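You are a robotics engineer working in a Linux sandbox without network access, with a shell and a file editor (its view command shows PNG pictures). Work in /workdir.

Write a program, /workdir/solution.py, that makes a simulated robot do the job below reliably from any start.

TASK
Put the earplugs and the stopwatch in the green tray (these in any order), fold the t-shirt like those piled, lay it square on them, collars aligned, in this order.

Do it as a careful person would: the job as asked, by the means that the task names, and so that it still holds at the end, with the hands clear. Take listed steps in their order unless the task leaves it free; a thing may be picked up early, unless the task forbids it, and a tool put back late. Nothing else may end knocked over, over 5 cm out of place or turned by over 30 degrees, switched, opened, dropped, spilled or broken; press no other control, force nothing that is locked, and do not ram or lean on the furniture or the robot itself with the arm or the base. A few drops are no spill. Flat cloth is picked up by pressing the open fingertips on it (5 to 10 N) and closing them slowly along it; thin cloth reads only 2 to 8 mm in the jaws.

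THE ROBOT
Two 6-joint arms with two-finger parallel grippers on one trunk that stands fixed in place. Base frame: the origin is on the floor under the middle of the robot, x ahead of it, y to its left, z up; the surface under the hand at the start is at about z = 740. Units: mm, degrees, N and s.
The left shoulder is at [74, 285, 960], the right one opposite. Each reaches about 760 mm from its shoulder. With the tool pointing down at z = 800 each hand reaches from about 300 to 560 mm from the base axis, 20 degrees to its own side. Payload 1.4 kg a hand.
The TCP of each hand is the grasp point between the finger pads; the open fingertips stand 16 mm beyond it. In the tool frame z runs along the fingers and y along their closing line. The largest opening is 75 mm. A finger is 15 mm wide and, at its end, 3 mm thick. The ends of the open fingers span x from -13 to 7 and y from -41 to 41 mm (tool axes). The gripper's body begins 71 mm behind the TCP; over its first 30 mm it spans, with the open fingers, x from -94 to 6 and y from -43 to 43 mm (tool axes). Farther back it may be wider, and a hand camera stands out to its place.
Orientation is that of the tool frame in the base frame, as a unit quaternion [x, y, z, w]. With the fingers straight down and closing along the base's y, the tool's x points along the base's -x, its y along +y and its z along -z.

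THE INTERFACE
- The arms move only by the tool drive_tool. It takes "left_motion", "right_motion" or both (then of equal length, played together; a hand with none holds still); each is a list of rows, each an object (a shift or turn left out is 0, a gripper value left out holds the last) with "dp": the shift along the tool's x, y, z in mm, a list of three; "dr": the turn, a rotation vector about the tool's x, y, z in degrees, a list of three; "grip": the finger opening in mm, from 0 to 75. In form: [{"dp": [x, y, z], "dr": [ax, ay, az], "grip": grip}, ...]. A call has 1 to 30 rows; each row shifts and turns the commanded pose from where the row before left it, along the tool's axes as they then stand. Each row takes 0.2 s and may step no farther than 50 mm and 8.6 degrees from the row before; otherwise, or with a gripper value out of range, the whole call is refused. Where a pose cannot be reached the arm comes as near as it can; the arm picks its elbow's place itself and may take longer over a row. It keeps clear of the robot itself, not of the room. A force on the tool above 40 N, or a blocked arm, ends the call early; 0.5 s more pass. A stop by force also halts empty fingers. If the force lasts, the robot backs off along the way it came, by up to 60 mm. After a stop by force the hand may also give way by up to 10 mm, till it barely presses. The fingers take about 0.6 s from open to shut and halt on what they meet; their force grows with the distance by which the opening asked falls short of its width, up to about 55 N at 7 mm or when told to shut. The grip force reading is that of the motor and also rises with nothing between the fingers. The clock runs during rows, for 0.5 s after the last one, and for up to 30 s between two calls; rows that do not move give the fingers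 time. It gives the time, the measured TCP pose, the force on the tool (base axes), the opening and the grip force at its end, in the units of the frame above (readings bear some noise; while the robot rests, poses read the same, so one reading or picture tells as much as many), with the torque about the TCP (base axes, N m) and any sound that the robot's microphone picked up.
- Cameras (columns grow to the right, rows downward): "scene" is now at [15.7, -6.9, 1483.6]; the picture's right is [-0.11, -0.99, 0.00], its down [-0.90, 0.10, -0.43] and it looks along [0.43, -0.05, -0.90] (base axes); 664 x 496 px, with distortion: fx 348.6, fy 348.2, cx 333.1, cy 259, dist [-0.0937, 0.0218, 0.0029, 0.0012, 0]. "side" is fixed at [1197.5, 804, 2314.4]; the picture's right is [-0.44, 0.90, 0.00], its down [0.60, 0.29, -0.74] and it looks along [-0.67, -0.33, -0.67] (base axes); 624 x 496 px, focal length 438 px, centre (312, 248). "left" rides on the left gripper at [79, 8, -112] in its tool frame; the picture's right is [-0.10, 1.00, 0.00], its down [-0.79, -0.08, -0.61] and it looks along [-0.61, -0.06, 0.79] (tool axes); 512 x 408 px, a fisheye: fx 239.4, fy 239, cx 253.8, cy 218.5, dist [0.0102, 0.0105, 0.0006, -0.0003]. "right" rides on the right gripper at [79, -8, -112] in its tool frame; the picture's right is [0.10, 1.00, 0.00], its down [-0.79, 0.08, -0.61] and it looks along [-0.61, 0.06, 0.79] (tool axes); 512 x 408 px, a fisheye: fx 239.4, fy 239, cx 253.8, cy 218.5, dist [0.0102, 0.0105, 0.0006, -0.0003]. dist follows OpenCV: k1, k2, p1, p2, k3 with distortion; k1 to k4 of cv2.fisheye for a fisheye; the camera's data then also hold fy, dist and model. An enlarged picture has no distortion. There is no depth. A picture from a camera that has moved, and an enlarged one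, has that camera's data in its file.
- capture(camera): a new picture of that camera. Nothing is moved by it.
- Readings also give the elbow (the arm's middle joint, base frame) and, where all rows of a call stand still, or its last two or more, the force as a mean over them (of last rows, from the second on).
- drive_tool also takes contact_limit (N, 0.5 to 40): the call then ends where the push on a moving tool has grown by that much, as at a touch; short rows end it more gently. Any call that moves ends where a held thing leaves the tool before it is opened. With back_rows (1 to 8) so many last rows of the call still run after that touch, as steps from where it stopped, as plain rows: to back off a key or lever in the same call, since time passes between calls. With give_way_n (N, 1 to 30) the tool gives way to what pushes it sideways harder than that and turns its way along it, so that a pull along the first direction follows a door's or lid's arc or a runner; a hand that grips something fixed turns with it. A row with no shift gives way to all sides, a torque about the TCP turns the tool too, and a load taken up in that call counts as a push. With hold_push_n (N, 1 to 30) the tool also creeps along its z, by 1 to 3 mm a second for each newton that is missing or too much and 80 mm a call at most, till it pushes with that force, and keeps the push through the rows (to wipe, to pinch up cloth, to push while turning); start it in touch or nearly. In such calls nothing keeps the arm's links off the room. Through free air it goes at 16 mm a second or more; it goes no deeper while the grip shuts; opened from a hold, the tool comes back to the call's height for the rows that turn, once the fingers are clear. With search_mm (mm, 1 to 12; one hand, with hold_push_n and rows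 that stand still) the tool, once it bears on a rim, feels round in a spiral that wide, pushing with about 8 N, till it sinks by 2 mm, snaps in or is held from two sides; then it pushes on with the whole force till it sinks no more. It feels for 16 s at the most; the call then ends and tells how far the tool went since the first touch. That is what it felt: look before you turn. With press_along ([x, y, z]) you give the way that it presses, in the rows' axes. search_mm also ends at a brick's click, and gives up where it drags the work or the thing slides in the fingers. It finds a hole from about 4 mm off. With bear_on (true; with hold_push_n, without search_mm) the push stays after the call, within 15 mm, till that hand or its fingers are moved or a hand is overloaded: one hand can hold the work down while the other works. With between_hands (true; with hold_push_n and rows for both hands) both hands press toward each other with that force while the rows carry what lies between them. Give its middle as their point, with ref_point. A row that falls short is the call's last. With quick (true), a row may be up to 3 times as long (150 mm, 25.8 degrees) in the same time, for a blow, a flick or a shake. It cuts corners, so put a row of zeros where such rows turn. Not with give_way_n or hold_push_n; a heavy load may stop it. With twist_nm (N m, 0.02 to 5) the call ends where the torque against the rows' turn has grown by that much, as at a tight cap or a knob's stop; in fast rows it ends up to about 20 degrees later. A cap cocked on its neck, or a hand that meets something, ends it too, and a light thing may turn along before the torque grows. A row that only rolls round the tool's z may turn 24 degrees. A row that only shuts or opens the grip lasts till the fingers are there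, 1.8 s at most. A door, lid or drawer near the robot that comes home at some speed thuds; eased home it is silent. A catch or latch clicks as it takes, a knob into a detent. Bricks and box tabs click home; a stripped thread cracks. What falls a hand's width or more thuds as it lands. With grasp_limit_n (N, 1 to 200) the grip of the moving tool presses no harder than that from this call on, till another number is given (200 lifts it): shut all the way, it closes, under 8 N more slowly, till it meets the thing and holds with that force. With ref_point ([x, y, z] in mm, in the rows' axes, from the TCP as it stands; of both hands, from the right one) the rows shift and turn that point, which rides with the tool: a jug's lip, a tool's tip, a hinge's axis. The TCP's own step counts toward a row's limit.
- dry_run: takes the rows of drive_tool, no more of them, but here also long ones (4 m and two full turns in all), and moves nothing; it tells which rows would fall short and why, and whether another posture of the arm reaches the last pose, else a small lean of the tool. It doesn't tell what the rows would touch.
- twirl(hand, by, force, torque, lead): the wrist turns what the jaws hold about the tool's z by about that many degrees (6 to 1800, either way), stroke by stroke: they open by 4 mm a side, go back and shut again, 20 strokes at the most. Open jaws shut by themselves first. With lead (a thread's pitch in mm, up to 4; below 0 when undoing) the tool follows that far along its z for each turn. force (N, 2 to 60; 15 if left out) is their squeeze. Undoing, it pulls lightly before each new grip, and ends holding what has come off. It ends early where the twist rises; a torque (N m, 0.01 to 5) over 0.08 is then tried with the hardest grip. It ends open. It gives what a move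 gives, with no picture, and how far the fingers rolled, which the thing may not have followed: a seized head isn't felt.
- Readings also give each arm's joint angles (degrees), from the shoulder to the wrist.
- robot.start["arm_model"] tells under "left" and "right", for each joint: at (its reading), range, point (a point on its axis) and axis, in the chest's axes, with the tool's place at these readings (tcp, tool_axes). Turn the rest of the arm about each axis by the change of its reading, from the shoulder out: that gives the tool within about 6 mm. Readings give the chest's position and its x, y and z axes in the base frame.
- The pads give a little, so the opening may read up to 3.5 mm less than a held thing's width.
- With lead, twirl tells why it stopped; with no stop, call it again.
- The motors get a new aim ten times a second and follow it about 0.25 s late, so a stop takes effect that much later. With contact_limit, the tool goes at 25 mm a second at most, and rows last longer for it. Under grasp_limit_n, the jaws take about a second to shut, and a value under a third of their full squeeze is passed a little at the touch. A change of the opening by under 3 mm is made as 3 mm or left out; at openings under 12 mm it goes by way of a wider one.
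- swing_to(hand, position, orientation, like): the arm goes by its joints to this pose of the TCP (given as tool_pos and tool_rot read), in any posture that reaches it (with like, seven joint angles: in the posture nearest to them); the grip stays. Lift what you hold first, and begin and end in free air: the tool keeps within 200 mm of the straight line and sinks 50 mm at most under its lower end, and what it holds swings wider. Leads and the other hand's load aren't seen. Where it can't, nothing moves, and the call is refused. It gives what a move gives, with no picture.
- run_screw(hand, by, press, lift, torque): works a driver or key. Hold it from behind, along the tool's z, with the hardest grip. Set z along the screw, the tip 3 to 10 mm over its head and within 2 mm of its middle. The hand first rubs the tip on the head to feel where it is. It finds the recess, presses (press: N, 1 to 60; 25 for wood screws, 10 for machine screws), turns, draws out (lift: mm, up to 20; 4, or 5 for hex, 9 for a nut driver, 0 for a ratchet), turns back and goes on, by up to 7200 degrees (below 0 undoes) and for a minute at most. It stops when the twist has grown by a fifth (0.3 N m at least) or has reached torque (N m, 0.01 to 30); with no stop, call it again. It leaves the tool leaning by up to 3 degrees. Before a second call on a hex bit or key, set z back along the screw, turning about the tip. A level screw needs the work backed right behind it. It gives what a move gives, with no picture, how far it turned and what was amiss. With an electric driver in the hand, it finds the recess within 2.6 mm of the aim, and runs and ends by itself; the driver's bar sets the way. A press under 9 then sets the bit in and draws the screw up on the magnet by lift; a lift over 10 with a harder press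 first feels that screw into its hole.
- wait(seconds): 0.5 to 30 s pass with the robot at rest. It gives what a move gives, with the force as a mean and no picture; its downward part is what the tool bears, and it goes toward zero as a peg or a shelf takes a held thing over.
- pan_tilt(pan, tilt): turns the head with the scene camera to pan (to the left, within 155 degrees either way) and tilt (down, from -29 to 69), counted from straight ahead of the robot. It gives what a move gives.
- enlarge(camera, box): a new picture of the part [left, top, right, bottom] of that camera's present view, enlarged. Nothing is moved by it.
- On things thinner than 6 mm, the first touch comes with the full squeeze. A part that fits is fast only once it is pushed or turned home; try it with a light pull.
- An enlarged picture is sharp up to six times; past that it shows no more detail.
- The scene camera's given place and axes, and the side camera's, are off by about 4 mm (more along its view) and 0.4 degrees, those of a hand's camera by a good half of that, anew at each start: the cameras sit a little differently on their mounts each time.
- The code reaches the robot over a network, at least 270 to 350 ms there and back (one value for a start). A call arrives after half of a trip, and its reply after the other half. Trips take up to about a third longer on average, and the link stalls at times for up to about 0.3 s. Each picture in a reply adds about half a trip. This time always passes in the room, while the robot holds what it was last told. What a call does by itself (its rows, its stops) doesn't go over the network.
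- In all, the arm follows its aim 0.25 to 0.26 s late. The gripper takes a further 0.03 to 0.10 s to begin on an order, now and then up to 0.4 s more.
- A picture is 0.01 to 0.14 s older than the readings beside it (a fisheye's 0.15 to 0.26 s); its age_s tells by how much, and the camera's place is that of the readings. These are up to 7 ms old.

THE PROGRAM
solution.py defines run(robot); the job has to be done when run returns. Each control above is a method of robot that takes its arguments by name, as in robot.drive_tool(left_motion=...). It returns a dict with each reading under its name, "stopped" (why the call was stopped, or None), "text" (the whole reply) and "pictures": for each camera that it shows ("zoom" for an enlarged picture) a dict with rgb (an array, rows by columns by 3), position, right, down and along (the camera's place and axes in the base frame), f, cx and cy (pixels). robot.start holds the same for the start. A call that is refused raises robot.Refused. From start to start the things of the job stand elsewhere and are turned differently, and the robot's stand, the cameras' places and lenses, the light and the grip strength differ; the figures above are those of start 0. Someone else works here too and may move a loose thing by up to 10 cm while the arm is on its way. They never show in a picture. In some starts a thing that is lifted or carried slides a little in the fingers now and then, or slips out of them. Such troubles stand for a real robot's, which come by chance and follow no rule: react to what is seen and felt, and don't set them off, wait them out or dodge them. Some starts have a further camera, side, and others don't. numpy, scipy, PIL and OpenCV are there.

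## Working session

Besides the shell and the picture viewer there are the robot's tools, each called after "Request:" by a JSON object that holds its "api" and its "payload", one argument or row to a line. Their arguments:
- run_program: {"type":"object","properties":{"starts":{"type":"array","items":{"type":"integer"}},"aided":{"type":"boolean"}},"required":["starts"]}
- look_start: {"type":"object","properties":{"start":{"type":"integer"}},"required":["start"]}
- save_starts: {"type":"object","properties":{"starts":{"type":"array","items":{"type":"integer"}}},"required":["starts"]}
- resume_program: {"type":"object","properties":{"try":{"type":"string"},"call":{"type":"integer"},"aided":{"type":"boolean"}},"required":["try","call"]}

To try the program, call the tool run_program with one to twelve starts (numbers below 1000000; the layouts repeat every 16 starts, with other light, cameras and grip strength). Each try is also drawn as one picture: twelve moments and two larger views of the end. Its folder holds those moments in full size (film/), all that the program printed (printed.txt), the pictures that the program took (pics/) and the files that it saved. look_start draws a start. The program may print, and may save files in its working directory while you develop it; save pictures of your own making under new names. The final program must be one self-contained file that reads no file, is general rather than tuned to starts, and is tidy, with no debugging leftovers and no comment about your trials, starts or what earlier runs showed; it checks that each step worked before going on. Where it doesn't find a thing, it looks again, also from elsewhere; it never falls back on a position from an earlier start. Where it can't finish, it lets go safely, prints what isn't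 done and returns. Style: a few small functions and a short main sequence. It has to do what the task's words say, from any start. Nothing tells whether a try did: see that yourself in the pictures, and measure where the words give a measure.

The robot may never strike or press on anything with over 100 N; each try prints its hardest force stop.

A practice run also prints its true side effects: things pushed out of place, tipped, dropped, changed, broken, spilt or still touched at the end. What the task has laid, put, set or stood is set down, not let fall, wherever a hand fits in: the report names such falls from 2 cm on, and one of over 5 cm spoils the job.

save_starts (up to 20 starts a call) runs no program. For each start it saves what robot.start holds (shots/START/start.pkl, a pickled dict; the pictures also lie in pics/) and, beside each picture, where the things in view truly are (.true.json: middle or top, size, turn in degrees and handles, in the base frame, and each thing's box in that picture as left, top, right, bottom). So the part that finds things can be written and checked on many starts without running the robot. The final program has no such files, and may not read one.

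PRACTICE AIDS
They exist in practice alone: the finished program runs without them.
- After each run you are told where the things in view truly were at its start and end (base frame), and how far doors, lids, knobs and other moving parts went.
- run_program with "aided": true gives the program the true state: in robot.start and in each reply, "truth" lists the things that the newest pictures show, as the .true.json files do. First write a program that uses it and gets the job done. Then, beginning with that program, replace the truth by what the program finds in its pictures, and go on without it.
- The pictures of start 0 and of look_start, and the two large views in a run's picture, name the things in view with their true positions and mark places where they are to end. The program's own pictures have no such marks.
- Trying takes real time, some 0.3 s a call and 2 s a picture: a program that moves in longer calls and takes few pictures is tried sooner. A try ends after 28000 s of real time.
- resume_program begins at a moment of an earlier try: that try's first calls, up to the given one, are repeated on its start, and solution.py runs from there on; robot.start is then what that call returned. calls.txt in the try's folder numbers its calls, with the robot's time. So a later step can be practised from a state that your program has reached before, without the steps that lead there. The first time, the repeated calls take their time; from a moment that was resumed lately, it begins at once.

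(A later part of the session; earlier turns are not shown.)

```bash
cd /workdir; cat dev/core.py
```

```text
import time, json, re
import numpy as np
import cv2
from scipy.spatial.transform import Rotation

HANDS = ('left', 'right')
BASE = {'left': np.array([60., 300., 960.]), 'right': np.array([60., -300., 960.])}
X, Y, UP = np.eye(3)
TIP = np.array([-3., 0., 16.])
WRIST = TIP + [44., 0., 166.3]
LOW = np.array([-88., -88., -90., -72., -86., -116.])
HIGH = np.array([88., 118., 159., 99.5, 86., 116.])
TABLE = 740.
CLOTH = 742.
STIFF = np.array([80., 80., 80., 10., 10., 10.])
PLAY = np.array([.45, 1.2, .9, 1.1, .8, .8])
OBSTACLES = []


def unit(deg):
    a = np.radians(deg)
    return np.stack([np.cos(a), np.sin(a), 0 * a], -1)


def heading(d):
    return np.degrees(np.arctan2(d[..., 1], d[..., 0]))


def turn(axis, deg=1.):
    return Rotation.from_rotvec(axis * np.asarray(deg, float)[..., None], degrees=True).as_matrix()


def rotvec(m):
    return Rotation.from_matrix(m).as_rotvec(degrees=True)


def angle(a, b):
    return np.degrees(np.arccos(((a * b).sum((-2, -1)) / 2 - .5).clip(-1, 1)))


def between(a, b, share):
    return a @ turn(rotvec(a.T @ b), share)


def tool(yaw=0, lean=0):
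    return turn(UP, yaw) @ turn(Y, 180 - lean)


def inverse(hand, tip, rot):
    m = rot.reshape(-1, 3, 3)
    w = tip - m @ WRIST - BASE[hand]
    out = unit(heading(w))
    x, z = m[:, :, 0], m[:, :, 2]
    pitch = np.arctan2(-z[:, 2], (z * out).sum(1))
    a, b = (w * out).sum(1) - 20 - 74 * np.cos(pitch), w[:, 2] + 74 * np.sin(pitch)
    span = np.hypot(a, b)
    bend = np.arccos(np.clip((span ** 2 - 264 ** 2 - 252.2 ** 2) / (2 * 264 * 252.2), -1, 1))
    shoulder = np.arctan2(a, b) - np.arctan2(252.2 * np.sin(bend), 264 + 252.2 * np.cos(bend))
    x0 = -out * np.sin(pitch)[:, None] - UP * np.cos(pitch)[:, None]
    roll = np.arctan2((np.cross(z, x0) * x).sum(1), (x0 * x).sum(1))
    sway = np.arcsin((z * np.cross(UP, out)).sum(1).clip(-1, 1))
    q = np.c_[heading(w), np.degrees(np.c_[shoulder, bend, np.pi / 2 + pitch - shoulder - bend, sway, roll])]
    return q, np.minimum(np.minimum(q - LOW, HIGH - q).min(1), (516 - span) * .4)


def solve(hand, tip, rot):
    return inverse(hand, np.asarray(tip, float), rot)[0][0]


def forward(hand, q):
    q = np.atleast_2d(q)
    out = unit(q[:, 0])
    points = [BASE[hand] + 20 * out]
    for length, slope in zip((264, 252.2, 74), np.radians(np.cumsum(q[:, 1:4], 1)).T):
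        points.append(points[-1] + length * (out * np.sin(slope)[:, None] + UP * np.cos(slope)[:, None]))
    rot = turn(UP, q[:, 0]) @ turn(Y, q[:, 1:4].sum(1)) @ turn(X, -q[:, 4]) @ turn(UP, q[:, 5])
    return points[-1] + rot @ WRIST, rot, np.stack(points, 1)


def hull(opening):
    g = opening / 2
    rings = [(16, -13, 7, g + 3.5), (-10, -34, 7, g + 8.5), (-37, -55, 7, g + 12.5), (-59, -94, 7, 62), (-85, -94, 7, 43), (-109, -90, 15, 32), (-174, -76, -12, 32)]
    body = [(x, y, z) for z, near, far, half in rings for x in (near, far) for y in (-half, half)]
    camera = [(x, y, z) for x in (66, 98) for y in (-16, 16) for z in (-130, -98)]
    return np.array(body + camera + [(35, 0, -112)]) - TIP


def clearance(tip, rot, opening=45, deep=0):
    """Least distance (mm) of the hand from the robot's plate, the table and known things."""
    x, y, z = np.moveaxis(rot.reshape(-1, 3, 3) @ hull(opening).T + np.reshape(tip, (-1, 3, 1)), 1, 0)
    room = np.maximum(np.maximum(x - 164, np.abs(y) - 440), z - deep - 867).min(1)
    x, y, z = x[:, 8:], y[:, 8:], z[:, 8:]
    room = np.minimum(room, z.min(1) - TABLE - 8)
    for centre, half, top in OBSTACLES:
        room = np.minimum(room, np.maximum(np.maximum(np.abs(x - centre[0]) - half[0], np.abs(y - centre[1]) - half[1]), z - top).min(1))
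    return room


def elbow_room(hand, q, tip, rots):
    """Distance (mm) by which the hand and its camera clear their own upper arm."""
    slope = np.radians(q[:, 1:2])
    arm = (unit(q[:, 0]) * np.sin(slope) + UP * np.cos(slope))[:, None]
    parts = tip + BALLS[2:11] @ rots.transpose(0, 2, 1) - (BASE[hand] + 20 * unit(q[:, 0]))[:, None]
    along = (parts * arm).sum(-1, keepdims=True).clip(0, 264)
    return (np.linalg.norm(parts - along * arm, axis=-1) - RADII[-10:-1] - ([60] * 8 + [40])).min(1)


def pick(hand, tip, rots, cost, margin=6, quiet=False, other=None, opening=45, deep=0):
    q, room = inverse(hand, tip, rots)
    short = np.maximum(margin - room, 0) + np.maximum(6 - np.minimum(clearance(tip, rots, opening, deep), elbow_room(hand, q, tip, rots)), 0)
    if other is not None:
        cost = cost + 3 * np.maximum(46 - apart(**{hand: q, HANDS[hand == 'left']: other}), 0)
    i = int(np.argmin(20 * short + cost))
    if short[i] > 3 and not quiet:
        print('SHORT', hand, np.round(tip), round(short[i], 1))
    return rots[i]


def level(hand, tip, yaw, lean=0, twist=2., either=True, **kw):
    """Posture with both fingertips equally high and the elbow well bent, as near as can be to tool(yaw, lean)."""
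    off, leans = (g.ravel() for g in np.meshgrid(np.arange(-180, 180, 4.), np.arange(-60, 61, 2.)))
    rots = tool(yaw + off, leans)
    q = inverse(hand, tip, rots)[0]
    off = np.abs((off + 90) % 180 - 90 if either else off)
    return pick(hand, tip, rots, np.hypot(twist * off, leans - lean) + .05 * np.abs(q[:, 5]) + 1.5 * np.maximum(55 - q[:, 2], 0), deep=28, **kw)


_g = np.random.default_rng(0).normal(size=(2500, 3))
_g *= (120 * np.linspace(0, 1, len(_g)) ** .7 / np.linalg.norm(_g, axis=1))[:, None]
NEAR = [turn(_g), turn(_g[::5], .2), turn(_g[::5], .05)]


def near(hand, tip, like, **kw):
    """Posture that reaches tip and is least turned from like."""
    best = like
    for i, turns in enumerate(NEAR):
        rots = turns @ best
        best = pick(hand, tip, rots, angle(rots, like), quiet=i < 2, **kw)
    return best


def tell(m):
    z = m[:, 2]
    return 'y%.0f l%.0f t%.0f' % (np.degrees(np.arctan2(-m[0, 1], m[1, 1])), np.degrees(np.arccos(-z[2].clip(-1, 1))), heading(z))


def jacobian(hand, q):
    tips = forward(hand, q + np.r_[np.zeros((1, 6)), np.eye(6) * .01])[0]
    return (tips[1:] - tips[0]).T / np.radians(.01) / 1000


def pressing(hand, q, force):
    """Joint aim with which the soft arm presses down at q with this force."""
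    return q + np.degrees(-force * jacobian(hand, q)[2] / STIFF)


PARK = {'left': (np.array([250., 550, 930]), tool(50)), 'right': (np.array([220., -620, 930]), tool(-60))}
LOG = []


class Arms:
    def __init__(self, robot):
        self.robot, self.last = robot, robot.start
        self.aim = {h: solve(h, *self.pose(h)) for h in HANDS}

    def pose(self, h):
        rot = Rotation.from_quat(self.last[h + '_tool_rot']).as_matrix()
        return self.last[h + '_tool_pos'] + rot @ TIP, rot

    def goal(self, h):
        tip, rot, _ = forward(h, self.aim[h])
        return tip[0], rot[0]

    def joints(self, h):
        return solve(h, *self.pose(h))

    def steered(self, h, q):
        """Joint aim that brings the sticky joints from where they are to q."""
        now = self.joints(h)
        lag, way = self.aim[h] - now, np.sign(q - now)
        return np.where(np.abs(q - now) < .1, self.aim[h], q + np.where(way * lag > .5 * PLAY, lag, way * PLAY))

    def travel(self, goals, **more):
        """Moves the hands to their joint aims in the order that keeps the arms farthest apart."""
        def room(order):
            at, least = dict(self.aim), 55
            for step in order:
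                least = min(least, apart(**{h: np.linspace(at[h], step.get(h, at[h]), 12) for h in HANDS}).min())
                at.update(step)
            return least
        singly = [{h: q} for h, q in goals.items()]
        order = max([goals], singly, singly[::-1], key=room)
        if room(order) < 36: print('travel', round(room(order)), end=' ')
        return self.go(*[{**step, **more} for step in order], {'rows': 1}, tag='travel')

    def gap(self, h):
        return self.last[h + '_finger_gap']

    def swing(self, h, tip, rot):
        self.last = self.robot.swing_to(hand=h, position=(tip - rot @ TIP).tolist(), orientation=Rotation.from_matrix(rot).as_quat().tolist())
        self.aim[h] = solve(h, tip, rot)

    def rows(self, station, hands):
        """The rows that lead from the present aims to the station's, which become the aims."""
        n = station.get('rows', 1)
        for h in hands:
            tips, rots, _ = forward(h, np.linspace(self.aim[h], station.get(h, self.aim[h]), 9))
            shift = np.linalg.norm(np.diff(tips, axis=0), axis=1).max() / station.get('step', 44)
            n = max(n, int(np.ceil(8 * max(shift, angle(rots[:-1], rots[1:]).max() / 8.2))))
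        rows = {}
        for h in hands:
            tips, rots, _ = forward(h, np.linspace(self.aim[h], station.get(h, self.aim[h]), n + 1))
            steps = zip(np.diff(tips - rots @ TIP, axis=0), rots, rots[1:])
            rows[h] = [{'dp': (a.T @ dp).tolist(), 'dr': rotvec(a.T @ b).tolist()} for dp, a, b in steps]
            if 'grip' in station and h in station:
                rows[h][0]['grip'] = float(station['grip'])
            self.aim[h] = station.get(h, self.aim[h])
        return [{h: rows[h][i] for h in hands} for i in range(n)]

    def go(self, *stations, tag='', **options):
        """Each station maps hands to joint aims; it may also hold 'grip', 'step' (mm a row) and 'rows'."""
        hands = [h for h in HANDS if any(h in s for s in stations)]
        rows = [(i, row) for i, s in enumerate(stations) for row in self.rows(s, hands)]
        for k in range(0, len(rows), 30):
            part = rows[k:k + 30]
            self.last = self.robot.drive_tool(**{h + '_motion': [row[h] for _, row in part] for h in hands}, **options)
            short = re.search(r'out of reach.*?row (\d+)', self.last['text'])
            if self.last['stopped'] or short:
                print('STOP', tag, self.last['stopped'], [l[:5] + l[-110:] for l in self.last['text'].split('\n') if 'out of reach' in l])
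                self.aim.update({h: self.joints(h) for h in hands})
                rest = stations[part[min(int(short[1]), len(part)) - 1][0] + 1:] if short else ()
                if any(h in s for s in rest for h in HANDS):
                    self.go(*rest, tag=tag, **options)
                return False
        for h in hands:
            LOG.append(dict(tag=tag, h=h, t=self.last['time_s'], wall=time.time(), aim=self.aim[h].tolist(), q=self.joints(h).tolist(), F=self.last[h + '_force'], gap=self.gap(h)))
        json.dump(LOG, open('log.json', 'w'))
        return True


def project(pic, points):
    d = np.asarray(points, float) - pic['position']
    x, y, z = d @ pic['right'], d @ pic['down'], d @ pic['along']
    k = pic.get('dist')
    if pic.get('model') == 'fisheye':
        r = np.hypot(x, y) + 1e-9
        t = np.arctan2(r, z)
        s = t * (1 + k[0] * t ** 2 + k[1] * t ** 4 + k[2] * t ** 6 + k[3] * t ** 8) / r
        u, v = x * s, y * s
    else:
        u, v = x / z, y / z
        if k is not None:
            r2 = u * u + v * v
            s = 1 + k[0] * r2 + k[1] * r2 ** 2 + k[4] * r2 ** 3
            u, v = u * s + 2 * k[2] * u * v + k[3] * (r2 + 2 * u * u), v * s + k[2] * (r2 + 2 * v * v) + 2 * k[3] * u * v
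    return np.stack([pic['f'] * u + pic['cx'], pic.get('fy', pic['f']) * v + pic['cy']], -1)


def zoom(robot, pic, name, lo, hi):
    pts = np.array([[x, y, z] for x in (lo[0], hi[0]) for y in (lo[1], hi[1]) for z in (lo[2], hi[2])])
    uv = project(pic, pts); h, w = pic['rgb'].shape[:2]
    a = np.clip(uv.min(0), 0, [w, h]); b = np.clip(uv.max(0), 0, [w, h])
    return robot.enlarge(camera=name, box=[int(a[0]), int(a[1]), int(b[0]), int(b[1])])['pictures']['zoom']


def plan_view(pic, z, centre, half, res=1.):
    """The picture laid on the level z: colours and base-frame xy of a square grid."""
    g = np.arange(-half, half, res)
    xy = np.stack(np.meshgrid(centre[0] - g, centre[1] - g, indexing='ij'), -1)
    uv = project(pic, np.dstack([xy, np.full(xy.shape[:2], z)])).astype(np.float32)
    return cv2.remap(cv2.GaussianBlur(pic['rgb'], (0, 0), .7), uv[..., 0], uv[..., 1], cv2.INTER_LINEAR).astype(np.float32), xy


def blue(rgb):
    r, g, b = np.moveaxis(rgb, -1, 0)
    return cv2.morphologyEx((((b - r) / (b + r + 12) > .2) & (b > g)).astype(np.uint8), cv2.MORPH_OPEN, np.ones((3, 3))) > 0


def extreme(points, direction, depth=2.5):
    d = points @ direction[:2]
    return points[d > d.max() - depth].mean(0)


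def truth_of(r, name):
    things = r['truth']['things'] if isinstance(r['truth'], dict) else r['truth']
    return sorted([t for t in things if t['name'] == name], key=lambda t: -t['centre'][2])[0]


def shirt_frame(r):
    c = np.array(truth_of(r, 'blue t-shirt')['own_corners'])
    o = (c[0] + c[1]) / 2
    v = (c[1] - c[0]) * [1, 1, 0]; v /= np.linalg.norm(v)
    u = np.cross(v, UP)
    return lambda a, b, z=0: o + u * a + v * b + UP * z


PANS = [-6.4, 8.4, -4.6, 3.4, -3.8, -7.3, 1.7, 8.2, 16.3, 11.7, 4.4, 1.9, -2.1, -4.3, -9.1, -2.3]


BALLS = np.array([(-44, 0, -130), (-44, 0, -90), (-70, 25, -70), (-70, -25, -70), (-15, 25, -70), (-15, -25, -70), (-15, 20, -25), (-15, -20, -25), (-3, 20, 5), (-3, -20, 5), (82, 0, -115), (40, 0, -113)]) - TIP
RADII = np.array([50] * 5 + [58] + [50] * 4 + [52] * 2 + [40] * 2 + [28] * 4 + [22, 22, 12, 12, 24, 10])


def apart(left, right):
    def balls(h, q):
        t, r, p = forward(h, q); f = np.linspace(0, 1, 6)[:-1, None]
        return np.concatenate([p[:, :1] + (p[:, 1:2] - p[:, :1]) * f, p[:, 1:2] + (p[:, 2:3] - p[:, 1:2]) * f, p[:, 2:], t[:, None] + BALLS @ r.transpose(0, 2, 1)], 1).astype(np.float32)
    a, b = balls('left', left), balls('right', right)
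    d2 = (a * a).sum(-1)[:, :, None] + (b * b).sum(-1)[:, None] - 2 * a @ b.transpose(0, 2, 1)
    return (np.sqrt(d2.clip(0)) - RADII[:, None] - RADII).min((1, 2))
```

```bash
cd /workdir; cat dev/see.py; cat dev/e14.py
```

```text
from scipy.ndimage import map_coordinates
from scipy.optimize import least_squares

GRID = np.stack(np.meshgrid(np.arange(140., 860, 1.5), np.arange(-700., 700, 1.5), indexing='ij'), -1)


def plan(pic, z):
    """The picture's colours at the places of GRID on the level z."""
    uv = project(pic, np.dstack([GRID, np.full(GRID.shape[:2], z)])).astype(np.float32)
    return cv2.remap(cv2.GaussianBlur(pic['rgb'], (0, 0), .6), uv[..., 0], uv[..., 1], cv2.INTER_LINEAR).astype(np.float32)


def patches(mask, least=0):
    n, label, stats, _ = cv2.connectedComponentsWithStats(mask.astype(np.uint8), connectivity=4)
    return [label == i for i in np.argsort(-stats[:, 4]) if i and stats[i, 4] * 2.25 >= least]


def filled(mask):
    from scipy.ndimage import binary_fill_holes
    return binary_fill_holes(mask)


def disc(radius):
    return cv2.getStructuringElement(cv2.MORPH_ELLIPSE, (2 * radius + 1,) * 2)


def shirt_mask(pic):
    return filled(cv2.morphologyEx(patches(blue(plan(pic, 744)))[0].astype(np.uint8), cv2.MORPH_CLOSE, disc(4)))


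def rays(pic, uv):
    p = (uv - [pic['cx'], pic['cy']]) / [pic['f'], pic['fy']]
    seen = t = np.linalg.norm(p, axis=1) + 1e-9
    for _ in range(6):
        t = seen / np.polyval(np.r_[pic['dist'][::-1], 1], t * t)
    return np.c_[p * (np.sin(t) / seen)[:, None], np.cos(t)] @ np.array([pic['right'], pic['down'], pic['along']])


def hand_error(pic, tip, mask, z=744):
    """Shift and turn of the true hand against its reading, from the shirt's outline in the hand's picture."""
    rgb = cv2.GaussianBlur(pic['rgb'], (0, 0), .8).astype(np.float32)
    cloth = cv2.morphologyEx(blue(rgb).astype(np.uint8), cv2.MORPH_CLOSE, disc(6))
    red = rgb[..., 0]
    bare = (cloth == 0) & (red > .5 * np.percentile(red[cloth == 0], 85))
    rim = (cloth > cv2.erode(cloth, disc(1))) & (cv2.dilate(bare.astype(np.uint8), disc(3)) > 0)
    d = rays(pic, np.argwhere(rim)[:, ::-1].astype(float))
    m = mask.astype(np.uint8)
    field = 1.5 * cv2.GaussianBlur(cv2.distanceTransform(1 - m, cv2.DIST_L2, 5) - cv2.distanceTransform(m, cv2.DIST_L2, 5), (0, 0), 1).astype(float)

    def landing(e):
        r = turn(e[3:])
        eye, ray = tip + e[:3] + r @ (pic['position'] - tip), d @ r.T
        far = (z - eye[2]) / np.minimum(ray[:, 2], -.05)
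        p = eye[:2] + far[:, None] * ray[:, :2]
        return p, map_coordinates(field, ((p - GRID[0, 0]) / 1.5).T, order=1, mode='nearest'), far

    p, off, far = landing(np.zeros(6))
    keep = (far < 520) & (d[:, 2] < -.3) & (p[:, 0] > 150) & (np.abs(off) < 15 + .12 * far)
    d, weight = d[keep], 240 * np.sqrt(-d[keep, 2]) / far[keep]
    if len(d) < 60:
        return None
    e, spread = np.zeros(6), np.array([7, 7, 6, 3, 3, 3])
    for scale in (12, 8, 5, 3, 2, 2, 1.5, 1.5, 1.5):
        miss = landing(e)[1] * weight
        slope = np.stack([landing(e + step)[1] * weight - miss for step in np.eye(6) * .2], 1) / .2
        trust = .1 / (scale ** 2 + miss ** 2) / (1 + (miss / scale / 3) ** 2)
        info = slope.T * trust @ slope + np.diag(1. / spread ** 2)
        e = e - np.linalg.solve(info, slope.T @ (trust * miss) + e / spread ** 2)
    return e, len(d), (np.abs(landing(e)[1] * weight) < 2).mean(), np.sqrt(np.diag(np.linalg.inv(info))), landing(e)[0]


def edge_ahead(pic, point, out, z):
    """How far along out from point the cloth's edge lies, as the hand's camera shows it."""
    steps, side = np.arange(-35., 40), np.cross(UP, out)
    side = side * np.sign((pic['position'] - point) @ side)
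    places = [point[0], point[1], z] + steps[:, None] * out + np.arange(4, 25, 4)[:, None, None] * side
    uv = project(pic, places).astype(np.float32)
    r, g, b = np.moveaxis(cv2.remap(cv2.GaussianBlur(pic['rgb'], (0, 0), 1), uv[..., 0], uv[..., 1], cv2.INTER_LINEAR).astype(float), -1, 0)
    cloth = ((b - r) / (b + r + 12) > .2).mean(0) - .5
    return steps[np.argmax(np.cumsum(cloth))] + .5


SIDES = {'left': 1, 'right': -1}


def at_z(p, z=CLOTH):
    return np.array([p[0], p[1], z])


def look(robot, pic, z=744):
    blues = patches(blue(plan(zoom(robot, pic, 'scene', (170, -400, 740), (790, 420, 740)), z)) & ~PILE[0])
    return filled(cv2.morphologyEx(blues[0].astype(np.uint8), cv2.MORPH_CLOSE, disc(4)))


PILE = [None]


def flat_frame(mask):
    pts = GRID[mask]
    v = Y
    for _ in range(3):
        u = np.cross(v, UP)
        left, right = (extreme(pts, .26 * u + s * v) for s in (1, -1))
        v = unit(heading(left - right))
    u = np.cross(v, UP)
    return at_z((left + right) / 2) - 386 * u, u, v, np.linalg.norm(left - right) / 2


def edge(mask, u, v, lo=.06, hi=.88):
    """Line fitted to the outline on the side v: a point, its direction and the worst stray."""
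    pts = GRID[mask]
    a, b = pts @ u[:2], pts @ v[:2]
    cuts = a.min() + np.linspace(lo, hi, 30) * np.ptp(a)
    side = np.array([b[np.abs(a - c) < 2].max() for c in cuts])
    k = np.polyfit(cuts, side, 1)
    d = u + k[0] * v
    return at_z(u * cuts.mean() + v * side.mean()), d / np.linalg.norm(d), np.abs(side - np.polyval(k, cuts)).max()


def rim(mask, u, v, along):
    """The outline's point on the side v, that far along u."""
    pts = GRID[mask]
    off = np.abs(pts @ u[:2] - along)
    return at_z(u * along + v * (pts[off < off.min() + 6] @ v[:2]).max())


def with_hem(mask, o, u):
    """The outline carried on behind the robot's plate, down to the hem."""
    v = np.cross(UP, u)
    a, b = (GRID - o[:2]) @ u[:2], GRID @ v[:2]
    band = mask & (a > 30) & (a < max(40, a[mask].min() + 10))
    return mask & (a > 30) | (a > 0) & (a <= 30) & (b > b[band].min()) & (b < b[band].max())


def box(mask, u):
    """Middle, direction, length and width of a folded shape that lies roughly along u."""
    for _ in range(2):
        v = np.cross(UP, u)
        (pl, ul, sl), (pr, ur, sr) = edge(mask, u, v, .1, .85), edge(mask, u, -v, .1, .85)
        u = unit(heading(ul + ur))
    v = np.cross(UP, u)
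    along = GRID[mask] @ u[:2]
    print('box', round(heading(u)), 'w', round((pl - pr) @ v), 'l', round(np.ptp(along)), 'taper', round(heading(ul) - heading(ur), 1), 'stray', round(sl), round(sr))
    return at_z(u * (along.max() + along.min()) / 2 + v * ((pl + pr) @ v) / 2), u, np.ptp(along), (pl - pr) @ v


def postures(tips, likes, **kw):
    """Joint angles for each hand's tip, turned as little as can be from its liked posture."""
    q = {}
    for h in 2 * sorted(tips, reverse=True):
        if h not in q or len(q) == 2 and apart(**q)[0] < 44:
            q[h] = solve(h, tips[h], near(h, tips[h], likes[h], other=q.get(HANDS[h == 'left']), **kw))
    return q


def path(a, tips, ends=None, step=35, opening=10, likes=None, force=0):
    """Stations that lead each hand's fingertips along its points, turning evenly to the end posture."""
    rot = lambda h, q: forward(h, q)[1][0]
    q, lead, stations = {h: a.joints(h) for h in tips}, dict.fromkeys(tips, 0), []
    n = len(next(iter(tips.values())))
    end = likes or postures({h: p[-1] for h, p in tips.items()}, {h: (ends or {}).get(h, rot(h, q[h])) for h in tips}, opening=opening)
    for i in range(n):
        was, q = q, postures({h: tips[h][i] for h in tips}, {h: likes[h][i] if likes else between(rot(h, q[h]), rot(h, end[h]), 1 / (n - i)) for h in tips}, opening=opening)
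        lead = {h: np.clip(lead[h] + 2 * (q[h] - was[h]), -PLAY, PLAY) for h in tips}
        stations.append({'step': step, **{h: pressing(h, q[h], force) + lead[h] for h in tips}})
        if len(tips) == 2 and apart(**q)[0] < 36: print('apart', i, round(apart(**q)[0]), end=' ')
        for h in tips:
            if angle(rot(h, was[h]), rot(h, q[h])) > 45: print('JUMP', h, i, round(angle(rot(h, was[h]), rot(h, q[h]))), end=' ')
    return stations


def register(robot, a, h, mask, z):
    r = hand_error(robot.capture(camera=h)['pictures'][h], a.pose(h)[0], mask, z)
    if r is None or r[2] < .6:
        print('REG', r and round(r[2], 2), end=' ')
    return r[0] if r and r[2] > .4 else np.zeros(6)


def leaning(yaw, lean, toward):
    return turn(np.cross(unit(toward), UP), lean) @ tool(yaw)


def stances(spots, yaws, leans={}, **kw):
    rots, other = {}, None
    for h in [*spots, *spots]:
        rots[h] = level(h, spots[h], yaws[h], leans.get(h, 0), other=other, twist=3, **kw)
        other = solve(h, spots[h], rots[h])
    return rots



def pinch(robot, a, mask, held, outs, rots, opening, sweep=0, force=7, bite=None):
    hands = list(held)
    spots = {h: held[h] + outs[h] * opening / 2 for h in hands}
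    high = postures({h: spots[h] + UP * 90 for h in hands}, rots)
    a.travel(high, grip=opening)
    err = {h: register(robot, a, h, mask, 753 if bite else 744) for h in hands}
    touch = {h: spots[h] - err[h][:3] + UP * (1 + 9 * abs(rots[h][2, 0]) + 3 * bool(bite)) for h in hands}
    for h in hands:
        fixed = turn(-.7 * err[h][3:]) @ rots[h]
        other = [solve(o, touch[o], rots[o]) for o in hands if o != h]
        rots[h] = near(h, touch[h], fixed, opening=opening, deep=28, margin=3, other=other[0] if other else None)
    above = lambda h, z: solve(h, touch[h] + UP * z, rots[h])
    a.go({**{h: above(h, 36 if bite else 26) for h in hands}, 'step': 30}, tag='hover')
    if bite:
        for h in hands:
            mark = touch[h] + outs[h] * (bite - opening / 2)
            off = edge_ahead(robot.capture(camera=h)['pictures'][h], mark, outs[h], touch[h][2] + 8)
            print('s%+.0f' % off, end=' ')
            touch[h] = touch[h] + outs[h] * np.clip(off, -15, 15)
    a.go({**{h: a.steered(h, above(h, 24 if bite else 16)) for h in hands}, 'rows': 2}, tag='low')
    low = {h: (a.pose(h)[0] - touch[h]).round() for h in hands}
    land = {h: a.steered(h, above(h, -3)) for h in hands}
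    a.go({**land, 'rows': 2}, {**{h: land[h] + pressing(h, above(h, 0), force) - above(h, 0) for h in hands}, 'rows': 2}, tag='press')
    for h in hands:
        if max(abs(err[h][:3]).max(), abs(a.pose(h)[0] - touch[h]).max()) > 12:
            print(h[0], 'e', *err[h][:3].round().astype(int), 'at', *(a.pose(h)[0] - touch[h]).round().astype(int), end=' | ')
        if bite: robot.capture(camera=h)
    inward = {h: solve(h, touch[h] - outs[h] * sweep * opening / 2, rots[h]) - above(h, 0) for h in hands}
    a.go(*[{**{h: a.aim[h] + inward[h] * min(1, 1.1 * (1 - g / opening)) + [0, 0, 0, 0, 0, .3 * (-1) ** i] for h in hands}, 'grip': g} for i, g in enumerate([*np.linspace(opening, 13, 6)[1:], 0, 0, 0])], tag='close')
    print('gap', *[a.gap(h) for h in hands], end=' ')
    return {h: spots[h] - touch[h] + UP * (touch[h] - spots[h] + err[h][:3])[2] for h in hands}


def straddle(held, outs, opening, leans={}, yaws=None):
    spots = {h: held[h] + outs[h] * opening / 4 for h in held}
    return stances(spots, yaws or {h: heading(outs[h]) - 90 for h in held}, leans, either=not yaws)


def release(robot, a, tips, opening=35, away={}, rise=10):
    hands = list(tips)
    for h in hands:
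        if abs(a.pose(h)[0] - tips[h][-1]).max() > 12 or a.gap(h) < 2:
            print('end', h[0], tell(a.pose(h)[1]), *(a.pose(h)[0] - tips[h][-1]).round().astype(int), a.gap(h), end=' | ')
    print()
    poses = {h: a.pose(h) for h in hands}
    a.go({**{h: a.aim[h] + [0, 0, 0, 0, 0, .5] for h in hands}, 'grip': 16, 'rows': 2},
         *[{**step, 'grip': opening} for step in path(a, {h: [p + UP * rise + away.get(h, 0), p + 1.3 * away.get(h, 0) + UP * 90] for h, (p, r) in poses.items()}, step=18, opening=opening)[:1]],
         *path(a, {h: [p + 1.3 * away.get(h, 0) + UP * 90] for h, (p, r) in poses.items()}, opening=opening), tag='away')
    a.travel({h: solve(h, *PARK[h]) for h in hands})


def arc(start, end, height, n=8):
    t = np.radians(np.linspace(0, 180, n + 1)[1:])[:, None]
    return start + (end - start) * (1 - np.cos(t)) / 2 + UP * height * np.sin(t)


def peek(robot, p, r=170):
    if 'side' in robot.start['pictures']:
        zoom(robot, robot.start['pictures']['side'], 'side', p - [r * .6, r * .6, r], p + [r * .6, r * .6, r])


def pair(way, across, err):
    return {h: np.array(way) + s * across - err[h] for h, s in SIDES.items()}


def draw_near(robot, a, mask, o, u):
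    v, opening = np.cross(UP, u), 40
    outs = {h: s * v for h, s in SIDES.items()}
    held = {h: rim(mask, u, outs[h], o @ u + 52) - outs[h] * 22 for h in HANDS}
    err = pinch(robot, a, mask, held, outs, straddle(held, outs, opening, yaws=dict.fromkeys(HANDS, heading(u))), opening)
    mid, across = (held['left'] + held['right']) / 2, (held['left'] - held['right']) / 2 + 20 * v
    tips = pair([mid + UP * 12, mid + UP * 14 - u * (o[0] - 185)], across, err)
    a.go(*path(a, tips, None, 20), tag='near')
    release(robot, a, tips, 35, {h: outs[h] * 10 for h in HANDS})


def fold_sleeve(robot, a, mask, h, o, u, span, P):
    s, opening = SIDES[h], 40
    w = s * np.cross(UP, u)
    out = unit(heading(w) + 28 * s)
    tip = at_z(extreme(GRID[mask], .26 * u + w))
    held = tip + s * np.cross(UP, out) * 24 - out * 24
    err = pinch(robot, a, with_hem(mask, o, u), {h: held}, {h: out}, straddle({h: held}, {h: out}, opening), opening)[h]
    d = (held - tip) @ w + span - P['fold']
    tips = {h: arc(held + out * opening / 2, held - w * (2 * d - 5) + u * P['du'] + UP * 18, P['high'] * d - 9) - err}
    a.go(*path(a, tips, {h: turn(UP, -45 * s) @ a.pose(h)[1]}), tag='flap')
    release(robot, a, tips, rise=25)


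def fold_corner(robot, a, mask, h, o, u, P):
    s, opening = SIDES[h], 40
    w = s * np.cross(UP, u)
    pts = GRID[mask]
    line = np.median([rim(mask, u, w, o @ u + k) @ w for k in range(280, 460, 20)])
    tip = at_z(extreme(pts[pts @ u[:2] < o @ u + 170], w))
    print('line', round(line - o @ w), round(tip @ w - line), end=' ')
    if tip @ w - line < 22:
        return False
    held = rim(mask, u, w, max(tip @ u + 14, np.array([228, tip[1], 0]) @ u)) - w * 22
    err = pinch(robot, a, with_hem(mask, o, u), {h: held}, {h: w}, straddle({h: held}, {h: w}, opening), opening)[h]
    end = at_z(u * max(o @ u + 30, np.array([226, o[1], 0]) @ u) + w * (line - P['flap'] + 22), CLOTH + 18)
    tips = {h: arc(held + w * opening / 2, end, 45, 6) - err}
    a.go(*path(a, tips), tag='corner')
    release(robot, a, tips, rise=25)
    return True



def end_line(mask, mid, e):
    seen = GRID[mask]
    return np.percentile(seen[np.abs((seen - mid[:2]) @ np.cross(UP, e)[:2]) < 62] @ e[:2], 99.8)


def strip_axis(mask):
    (pl, ul, sl), (pr, ur, sr) = edge(mask, X, Y, .1, .88), edge(mask, X, -Y, .1, .88)
    u = unit(heading(ul + ur))
    v = np.cross(UP, u)
    top = (GRID[mask] @ u[:2]).max()
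    print('strip', round((pl - pr) @ v), round(heading(ul), 1), round(heading(ur), 1), 'top', round(top), end=' ')
    return at_z(u * top + v * ((pl + pr) @ v / 2)), u, v, (pl - pr) @ v



def fold_collar(robot, a, mask, pic, P):
    top, u, v, width = strip_axis(mask)
    opening = 46
    outs = {h: unit(heading(u) + s * P['ang']) for h, s in SIDES.items()}
    held = {h: rim(mask, u, s * v, top @ u - P['down']) - s * v * 24 for h, s in SIDES.items()}
    yaws = {h: heading(outs[h]) - 90 * s for h, s in SIDES.items()}
    err = pinch(robot, a, mask, held, outs, straddle(held, outs, opening, yaws=yaws), opening, .8)
    mid, across = (held['left'] + held['right']) / 2, v * ((held['left'] - held['right']) @ v / 2 + P['taut'])
    def likes(share, lean, toward):
        return {h: leaning(yaws[h] - s * 2 * P['ang'] * P['yaw'] * share, lean, -s * toward) for h, s in SIDES.items()}
    a.go(*path(a, pair([mid + UP * z + u * x for x, z in ((5, 20), (25, 70), (45, 130))], across, err), likes(.3, 45, 25), 30), tag='rise')
    reach = 487 / 2 - (P['down'] - 13) - 6
    def way(places):
        hem = -end_line(look(robot, pic), mid, -u)
        print('hem', round(hem), end=' ')
        hinge = mid + u * (max(hem, 205) + P['down'] - 13 + reach - P['lap'] - mid @ u)
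        return pair([hinge + u * x + UP * z for x, z in places], across, err)
    a.go(*path(a, way([(x, P['low']) for x in (130, 80, 30, -20, -70, -110)]), likes(1, 28, 70), 30), tag='over')
    rise = np.arcsin(P['late'] / reach)
    a.go(*path(a, way([(-145, (P['low'] + P['late']) / 2), (-reach * np.cos(rise), P['late'] + 8)]), likes(1, 25, 90), 25), tag='over')
    tips = way([(-reach * np.cos(t), max(22, 8 + reach * np.sin(t))) for t in rise * np.array([.9, .6, .3, 0])])
    a.go(*path(a, tips, likes(1, 22, 110), 25), tag='collar')
    release(robot, a, tips, 36, {h: s * v * 12 - u * 18 for h, s in SIDES.items()}, 5)


def packet(mask, like):
    """Middle, direction, length and width of the folded shirt, whose collar points roughly along like."""
    pts = GRID[mask]
    u = min((unit(heading(like) + k) for k in range(-44, 45)), key=lambda u: np.prod(np.diff(np.percentile(pts @ np.array([u, np.cross(UP, u)])[:, :2].T, [1, 99], axis=0), axis=0)))
    axes = np.array([u, np.cross(UP, u)])
    lo, hi = np.percentile(pts @ axes[:, :2].T, [.2, 99.8], axis=0)
    print('packet', *((lo + hi) / 2 @ axes)[:2].round().astype(int), round(heading(u)), *(hi - lo).round().astype(int), round(len(pts) * 2.25 / np.prod(hi - lo), 2), end=' ')
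    return at_z((lo + hi) / 2 @ axes), u, *(hi - lo)


def swing_round(robot, a, mask, P):
    c, u, length, width = packet(mask, X)
    v, opening, h = np.cross(UP, u), 50, 'left'
    held = rim(mask, v, u, c @ v + P['side']) - u * 36
    rot = straddle({h: held}, {h: u}, opening, yaws={h: heading(u) - 100})
    err = pinch(robot, a, mask, {h: held}, {h: u}, rot, opening, .5, 7, 36)[h]
    lead, axle, way, likes = P['lead'], None, [], []
    axle = held - u * lead
    ahead = 245 + lead + P['straight'] - axle[0]
    poses = [(axle + u * ahead * f, heading(u)) for f in (0, .5, 1)]
    centre = poses[-1][0] + v * P['radius']
    poses += [(centre + unit(t - 90) * P['radius'], t) for t in np.linspace(heading(u), P['total'], 10)[1:]]
    poses += [(poses[-1][0] + unit(P['total']) * P['straight'], P['total'])]
    for p, t in poses:
        tip = p + unit(t) * lead + UP * P['drag'] - err
        way.append(tip)
        arm = heading(tip - BASE[h])
        likes.append(leaning(min(t - 95, arm + 106), np.clip((np.linalg.norm((tip - BASE[h])[:2]) - 420) / 5, 0, 35), arm))
    if a.gap(h) < 2.5: print('WEAK', end=' ')
    a.go(*path(a, {h: way}, step=25, likes={h: likes}), tag='round')
    release(robot, a, {h: way}, 40, {h: -X * 5}, 20)


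def heights(robot):
    t = truth_of(robot.capture(camera='scene'), 'blue t-shirt')
    print('z', *[int(p[2] - 742) for p in t['own_corners'][:2] + [t['neck']]], end=' ')



def carry(robot, a, mask, like, side, goal, to, P):
    c, u, length, width = packet(mask, like)
    v, last, opening = side * np.cross(UP, u), side * np.cross(UP, to), P['bite'] + 10
    outs = {h: s * v for h, s in SIDES.items()}
    held = {h: rim(mask, u, outs[h], c @ u + length / 2 - P['from']) - outs[h] * P['bite'] for h in HANDS}
    print('span', round((held['left'] - held['right']) @ v + 2 * P['bite']), end=' ')
    err = pinch(robot, a, mask, held, outs, straddle(held, outs, opening, yaws=dict.fromkeys(HANDS, heading(v) - 90)), opening, .85, 7, P['bite'])
    mid, half = (held['left'] + held['right']) / 2, (held['left'] - held['right']) @ v / 2 + P['pull']
    hang = (mid - c) @ u + length / 2
    end = goal + to * (hang - length / 2) + last * ((mid - c) @ v)
    def tips(way, share=1):
        out = {h: np.array([p + s * w * half for p, w in way]) - err[h] * [share, share, 1] for h, s in SIDES.items()}
        for i, p in enumerate(out['left']):
            back = np.array([-.3, .9, 0]) * max(0, np.linalg.norm(p - BASE['left']) - 770) / .9
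            out['left'][i] += back; out['right'][i] += back
        return out
    def likes(pitch, left, right):
        return {h: turn(UP, heading(last) % 360 - 90) @ turn(X, roll) @ tool(0, pitch * side) for h, roll in (('left', -left), ('right', right))}
    up = [(mid - u * hang * x + UP * (hang * z + 20), v) for x, z in ((0, 0), (.12, .3), (.3, .58), (.5, .85), (.6, 1.2))]
    start = end - to * (hang - 5) + UP * (hang + 25)
    start += to * max(0, 192 + half * abs(last[0]) - start[0])
    by = (heading(last) - heading(v) + 180) % 360 - 180
    over = [(up[-1][0] + (start - up[-1][0]) * [f ** 3, f, f] + UP * 30 * (f < 1), unit(heading(v) + by * min(1, (1.5 if side > 0 else 1) * f))) for f in (.15, .3, .45, .6, .8, .97, 1)]
    down = [(end - to * hang * x + UP * (hang * z + 20), last) for x, z in ((.88, .88), (.74, .76), (.55, .6), (.36, .41), (.17, .2), (0, 0))]
    a.go(*path(a, tips(up), None, 40), tag='lift')
    heights(robot)
    a.go(*path(a, tips(over), likes(10, 35, 5) if side > 0 else likes(0, 15, 15), 30), {'rows': 3}, tag='carry')
    print('over', *[' '.join(map(str, (tell(a.pose(h)[1]), a.gap(h), '|'))) for h in HANDS], end=' ')
    peek(robot, start - UP * 120)
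    a.go(*path(a, tips(down), likes(25, 45, 20) if side > 0 else likes(10, 15, 15), 30), tag='lay')
    release(robot, a, tips(down), 36, {h: s * last * P['iron'] for h, s in SIDES.items()}, 4)


def work(robot):
    a = Arms(robot)
    k = PANS.index(robot.start['head pan, tilt'][0])
    pile = truth_of(robot.start, 'folded blue t-shirt')
    pu = unit(pile['yaw'] + 90)
    d = GRID - pile['centre'][:2]
    PILE[0] = (np.abs(d @ pu[:2]) < 150) & (d @ np.cross(UP, pu)[:2] < 112)
    OBSTACLES.append((np.array(pile['centre'][:2]), np.array([130, 120]), 785))
    i = [0, 4, 9, 2, 7, 3, 13, 12, 6, 5, 15, 11].index(k)
    twice = i % 2 == 0
    P = {'fold': 108, 'du': 12, 'high': .52, 'flap': 80, 'down': 34, 'ang': 55, 'yaw': .7, 'taut': 4, 'lap': 4, 'low': (70, 95)[i // 2 % 2], 'late': (95, 120)[i // 4 % 2],
         'bite': 38, 'from': 55, 'pull': (5, 11)[i // 6], 'iron': 24, 'side': 0, 'lead': 150, 'radius': 45, 'straight': 30, 'total': 205, 'drag': 8}
    print(twice, *[f'{k}={P[k]}' for k in ('low', 'late', 'pull')])
    for h in HANDS:
        a.swing(h, *PARK[h])
    robot.pan_tilt(pan=0, tilt=62)
    pic = robot.capture(camera='scene')['pictures']['scene']
    mask = look(robot, pic)
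    o, u, v, span = flat_frame(mask)
    if o[0] > 205:
        draw_near(robot, a, mask, o, u)
        mask = look(robot, pic)
        o, u, v, span = flat_frame(mask)
    for h in HANDS:
        fold_sleeve(robot, a, mask, h, o, u, span, P)
        mask = look(robot, pic)
        if fold_corner(robot, a, mask, h, o, u, P):
            mask = look(robot, pic)
    fold_collar(robot, a, mask, pic, P)
    if twice:
        like = unit(-85)
        carry(robot, a, look(robot, pic, 753), -X, -1, at_z([420, 20]), like, P)
    else:
        like = unit(-10)
        swing_round(robot, a, look(robot, pic, 753), P)
    carry(robot, a, look(robot, pic, 753), like, 1, at_z(pile['centre'], 783), pu, P)
    c = np.array(pile['centre'])
    zoom(robot, pic, 'scene', c - [170, 170, 30], c + [170, 170, 30])


def run(robot):
    try:
        work(robot)
    except Exception:
        import traceback
        print('Error', traceback.format_exc()[-300:])
```

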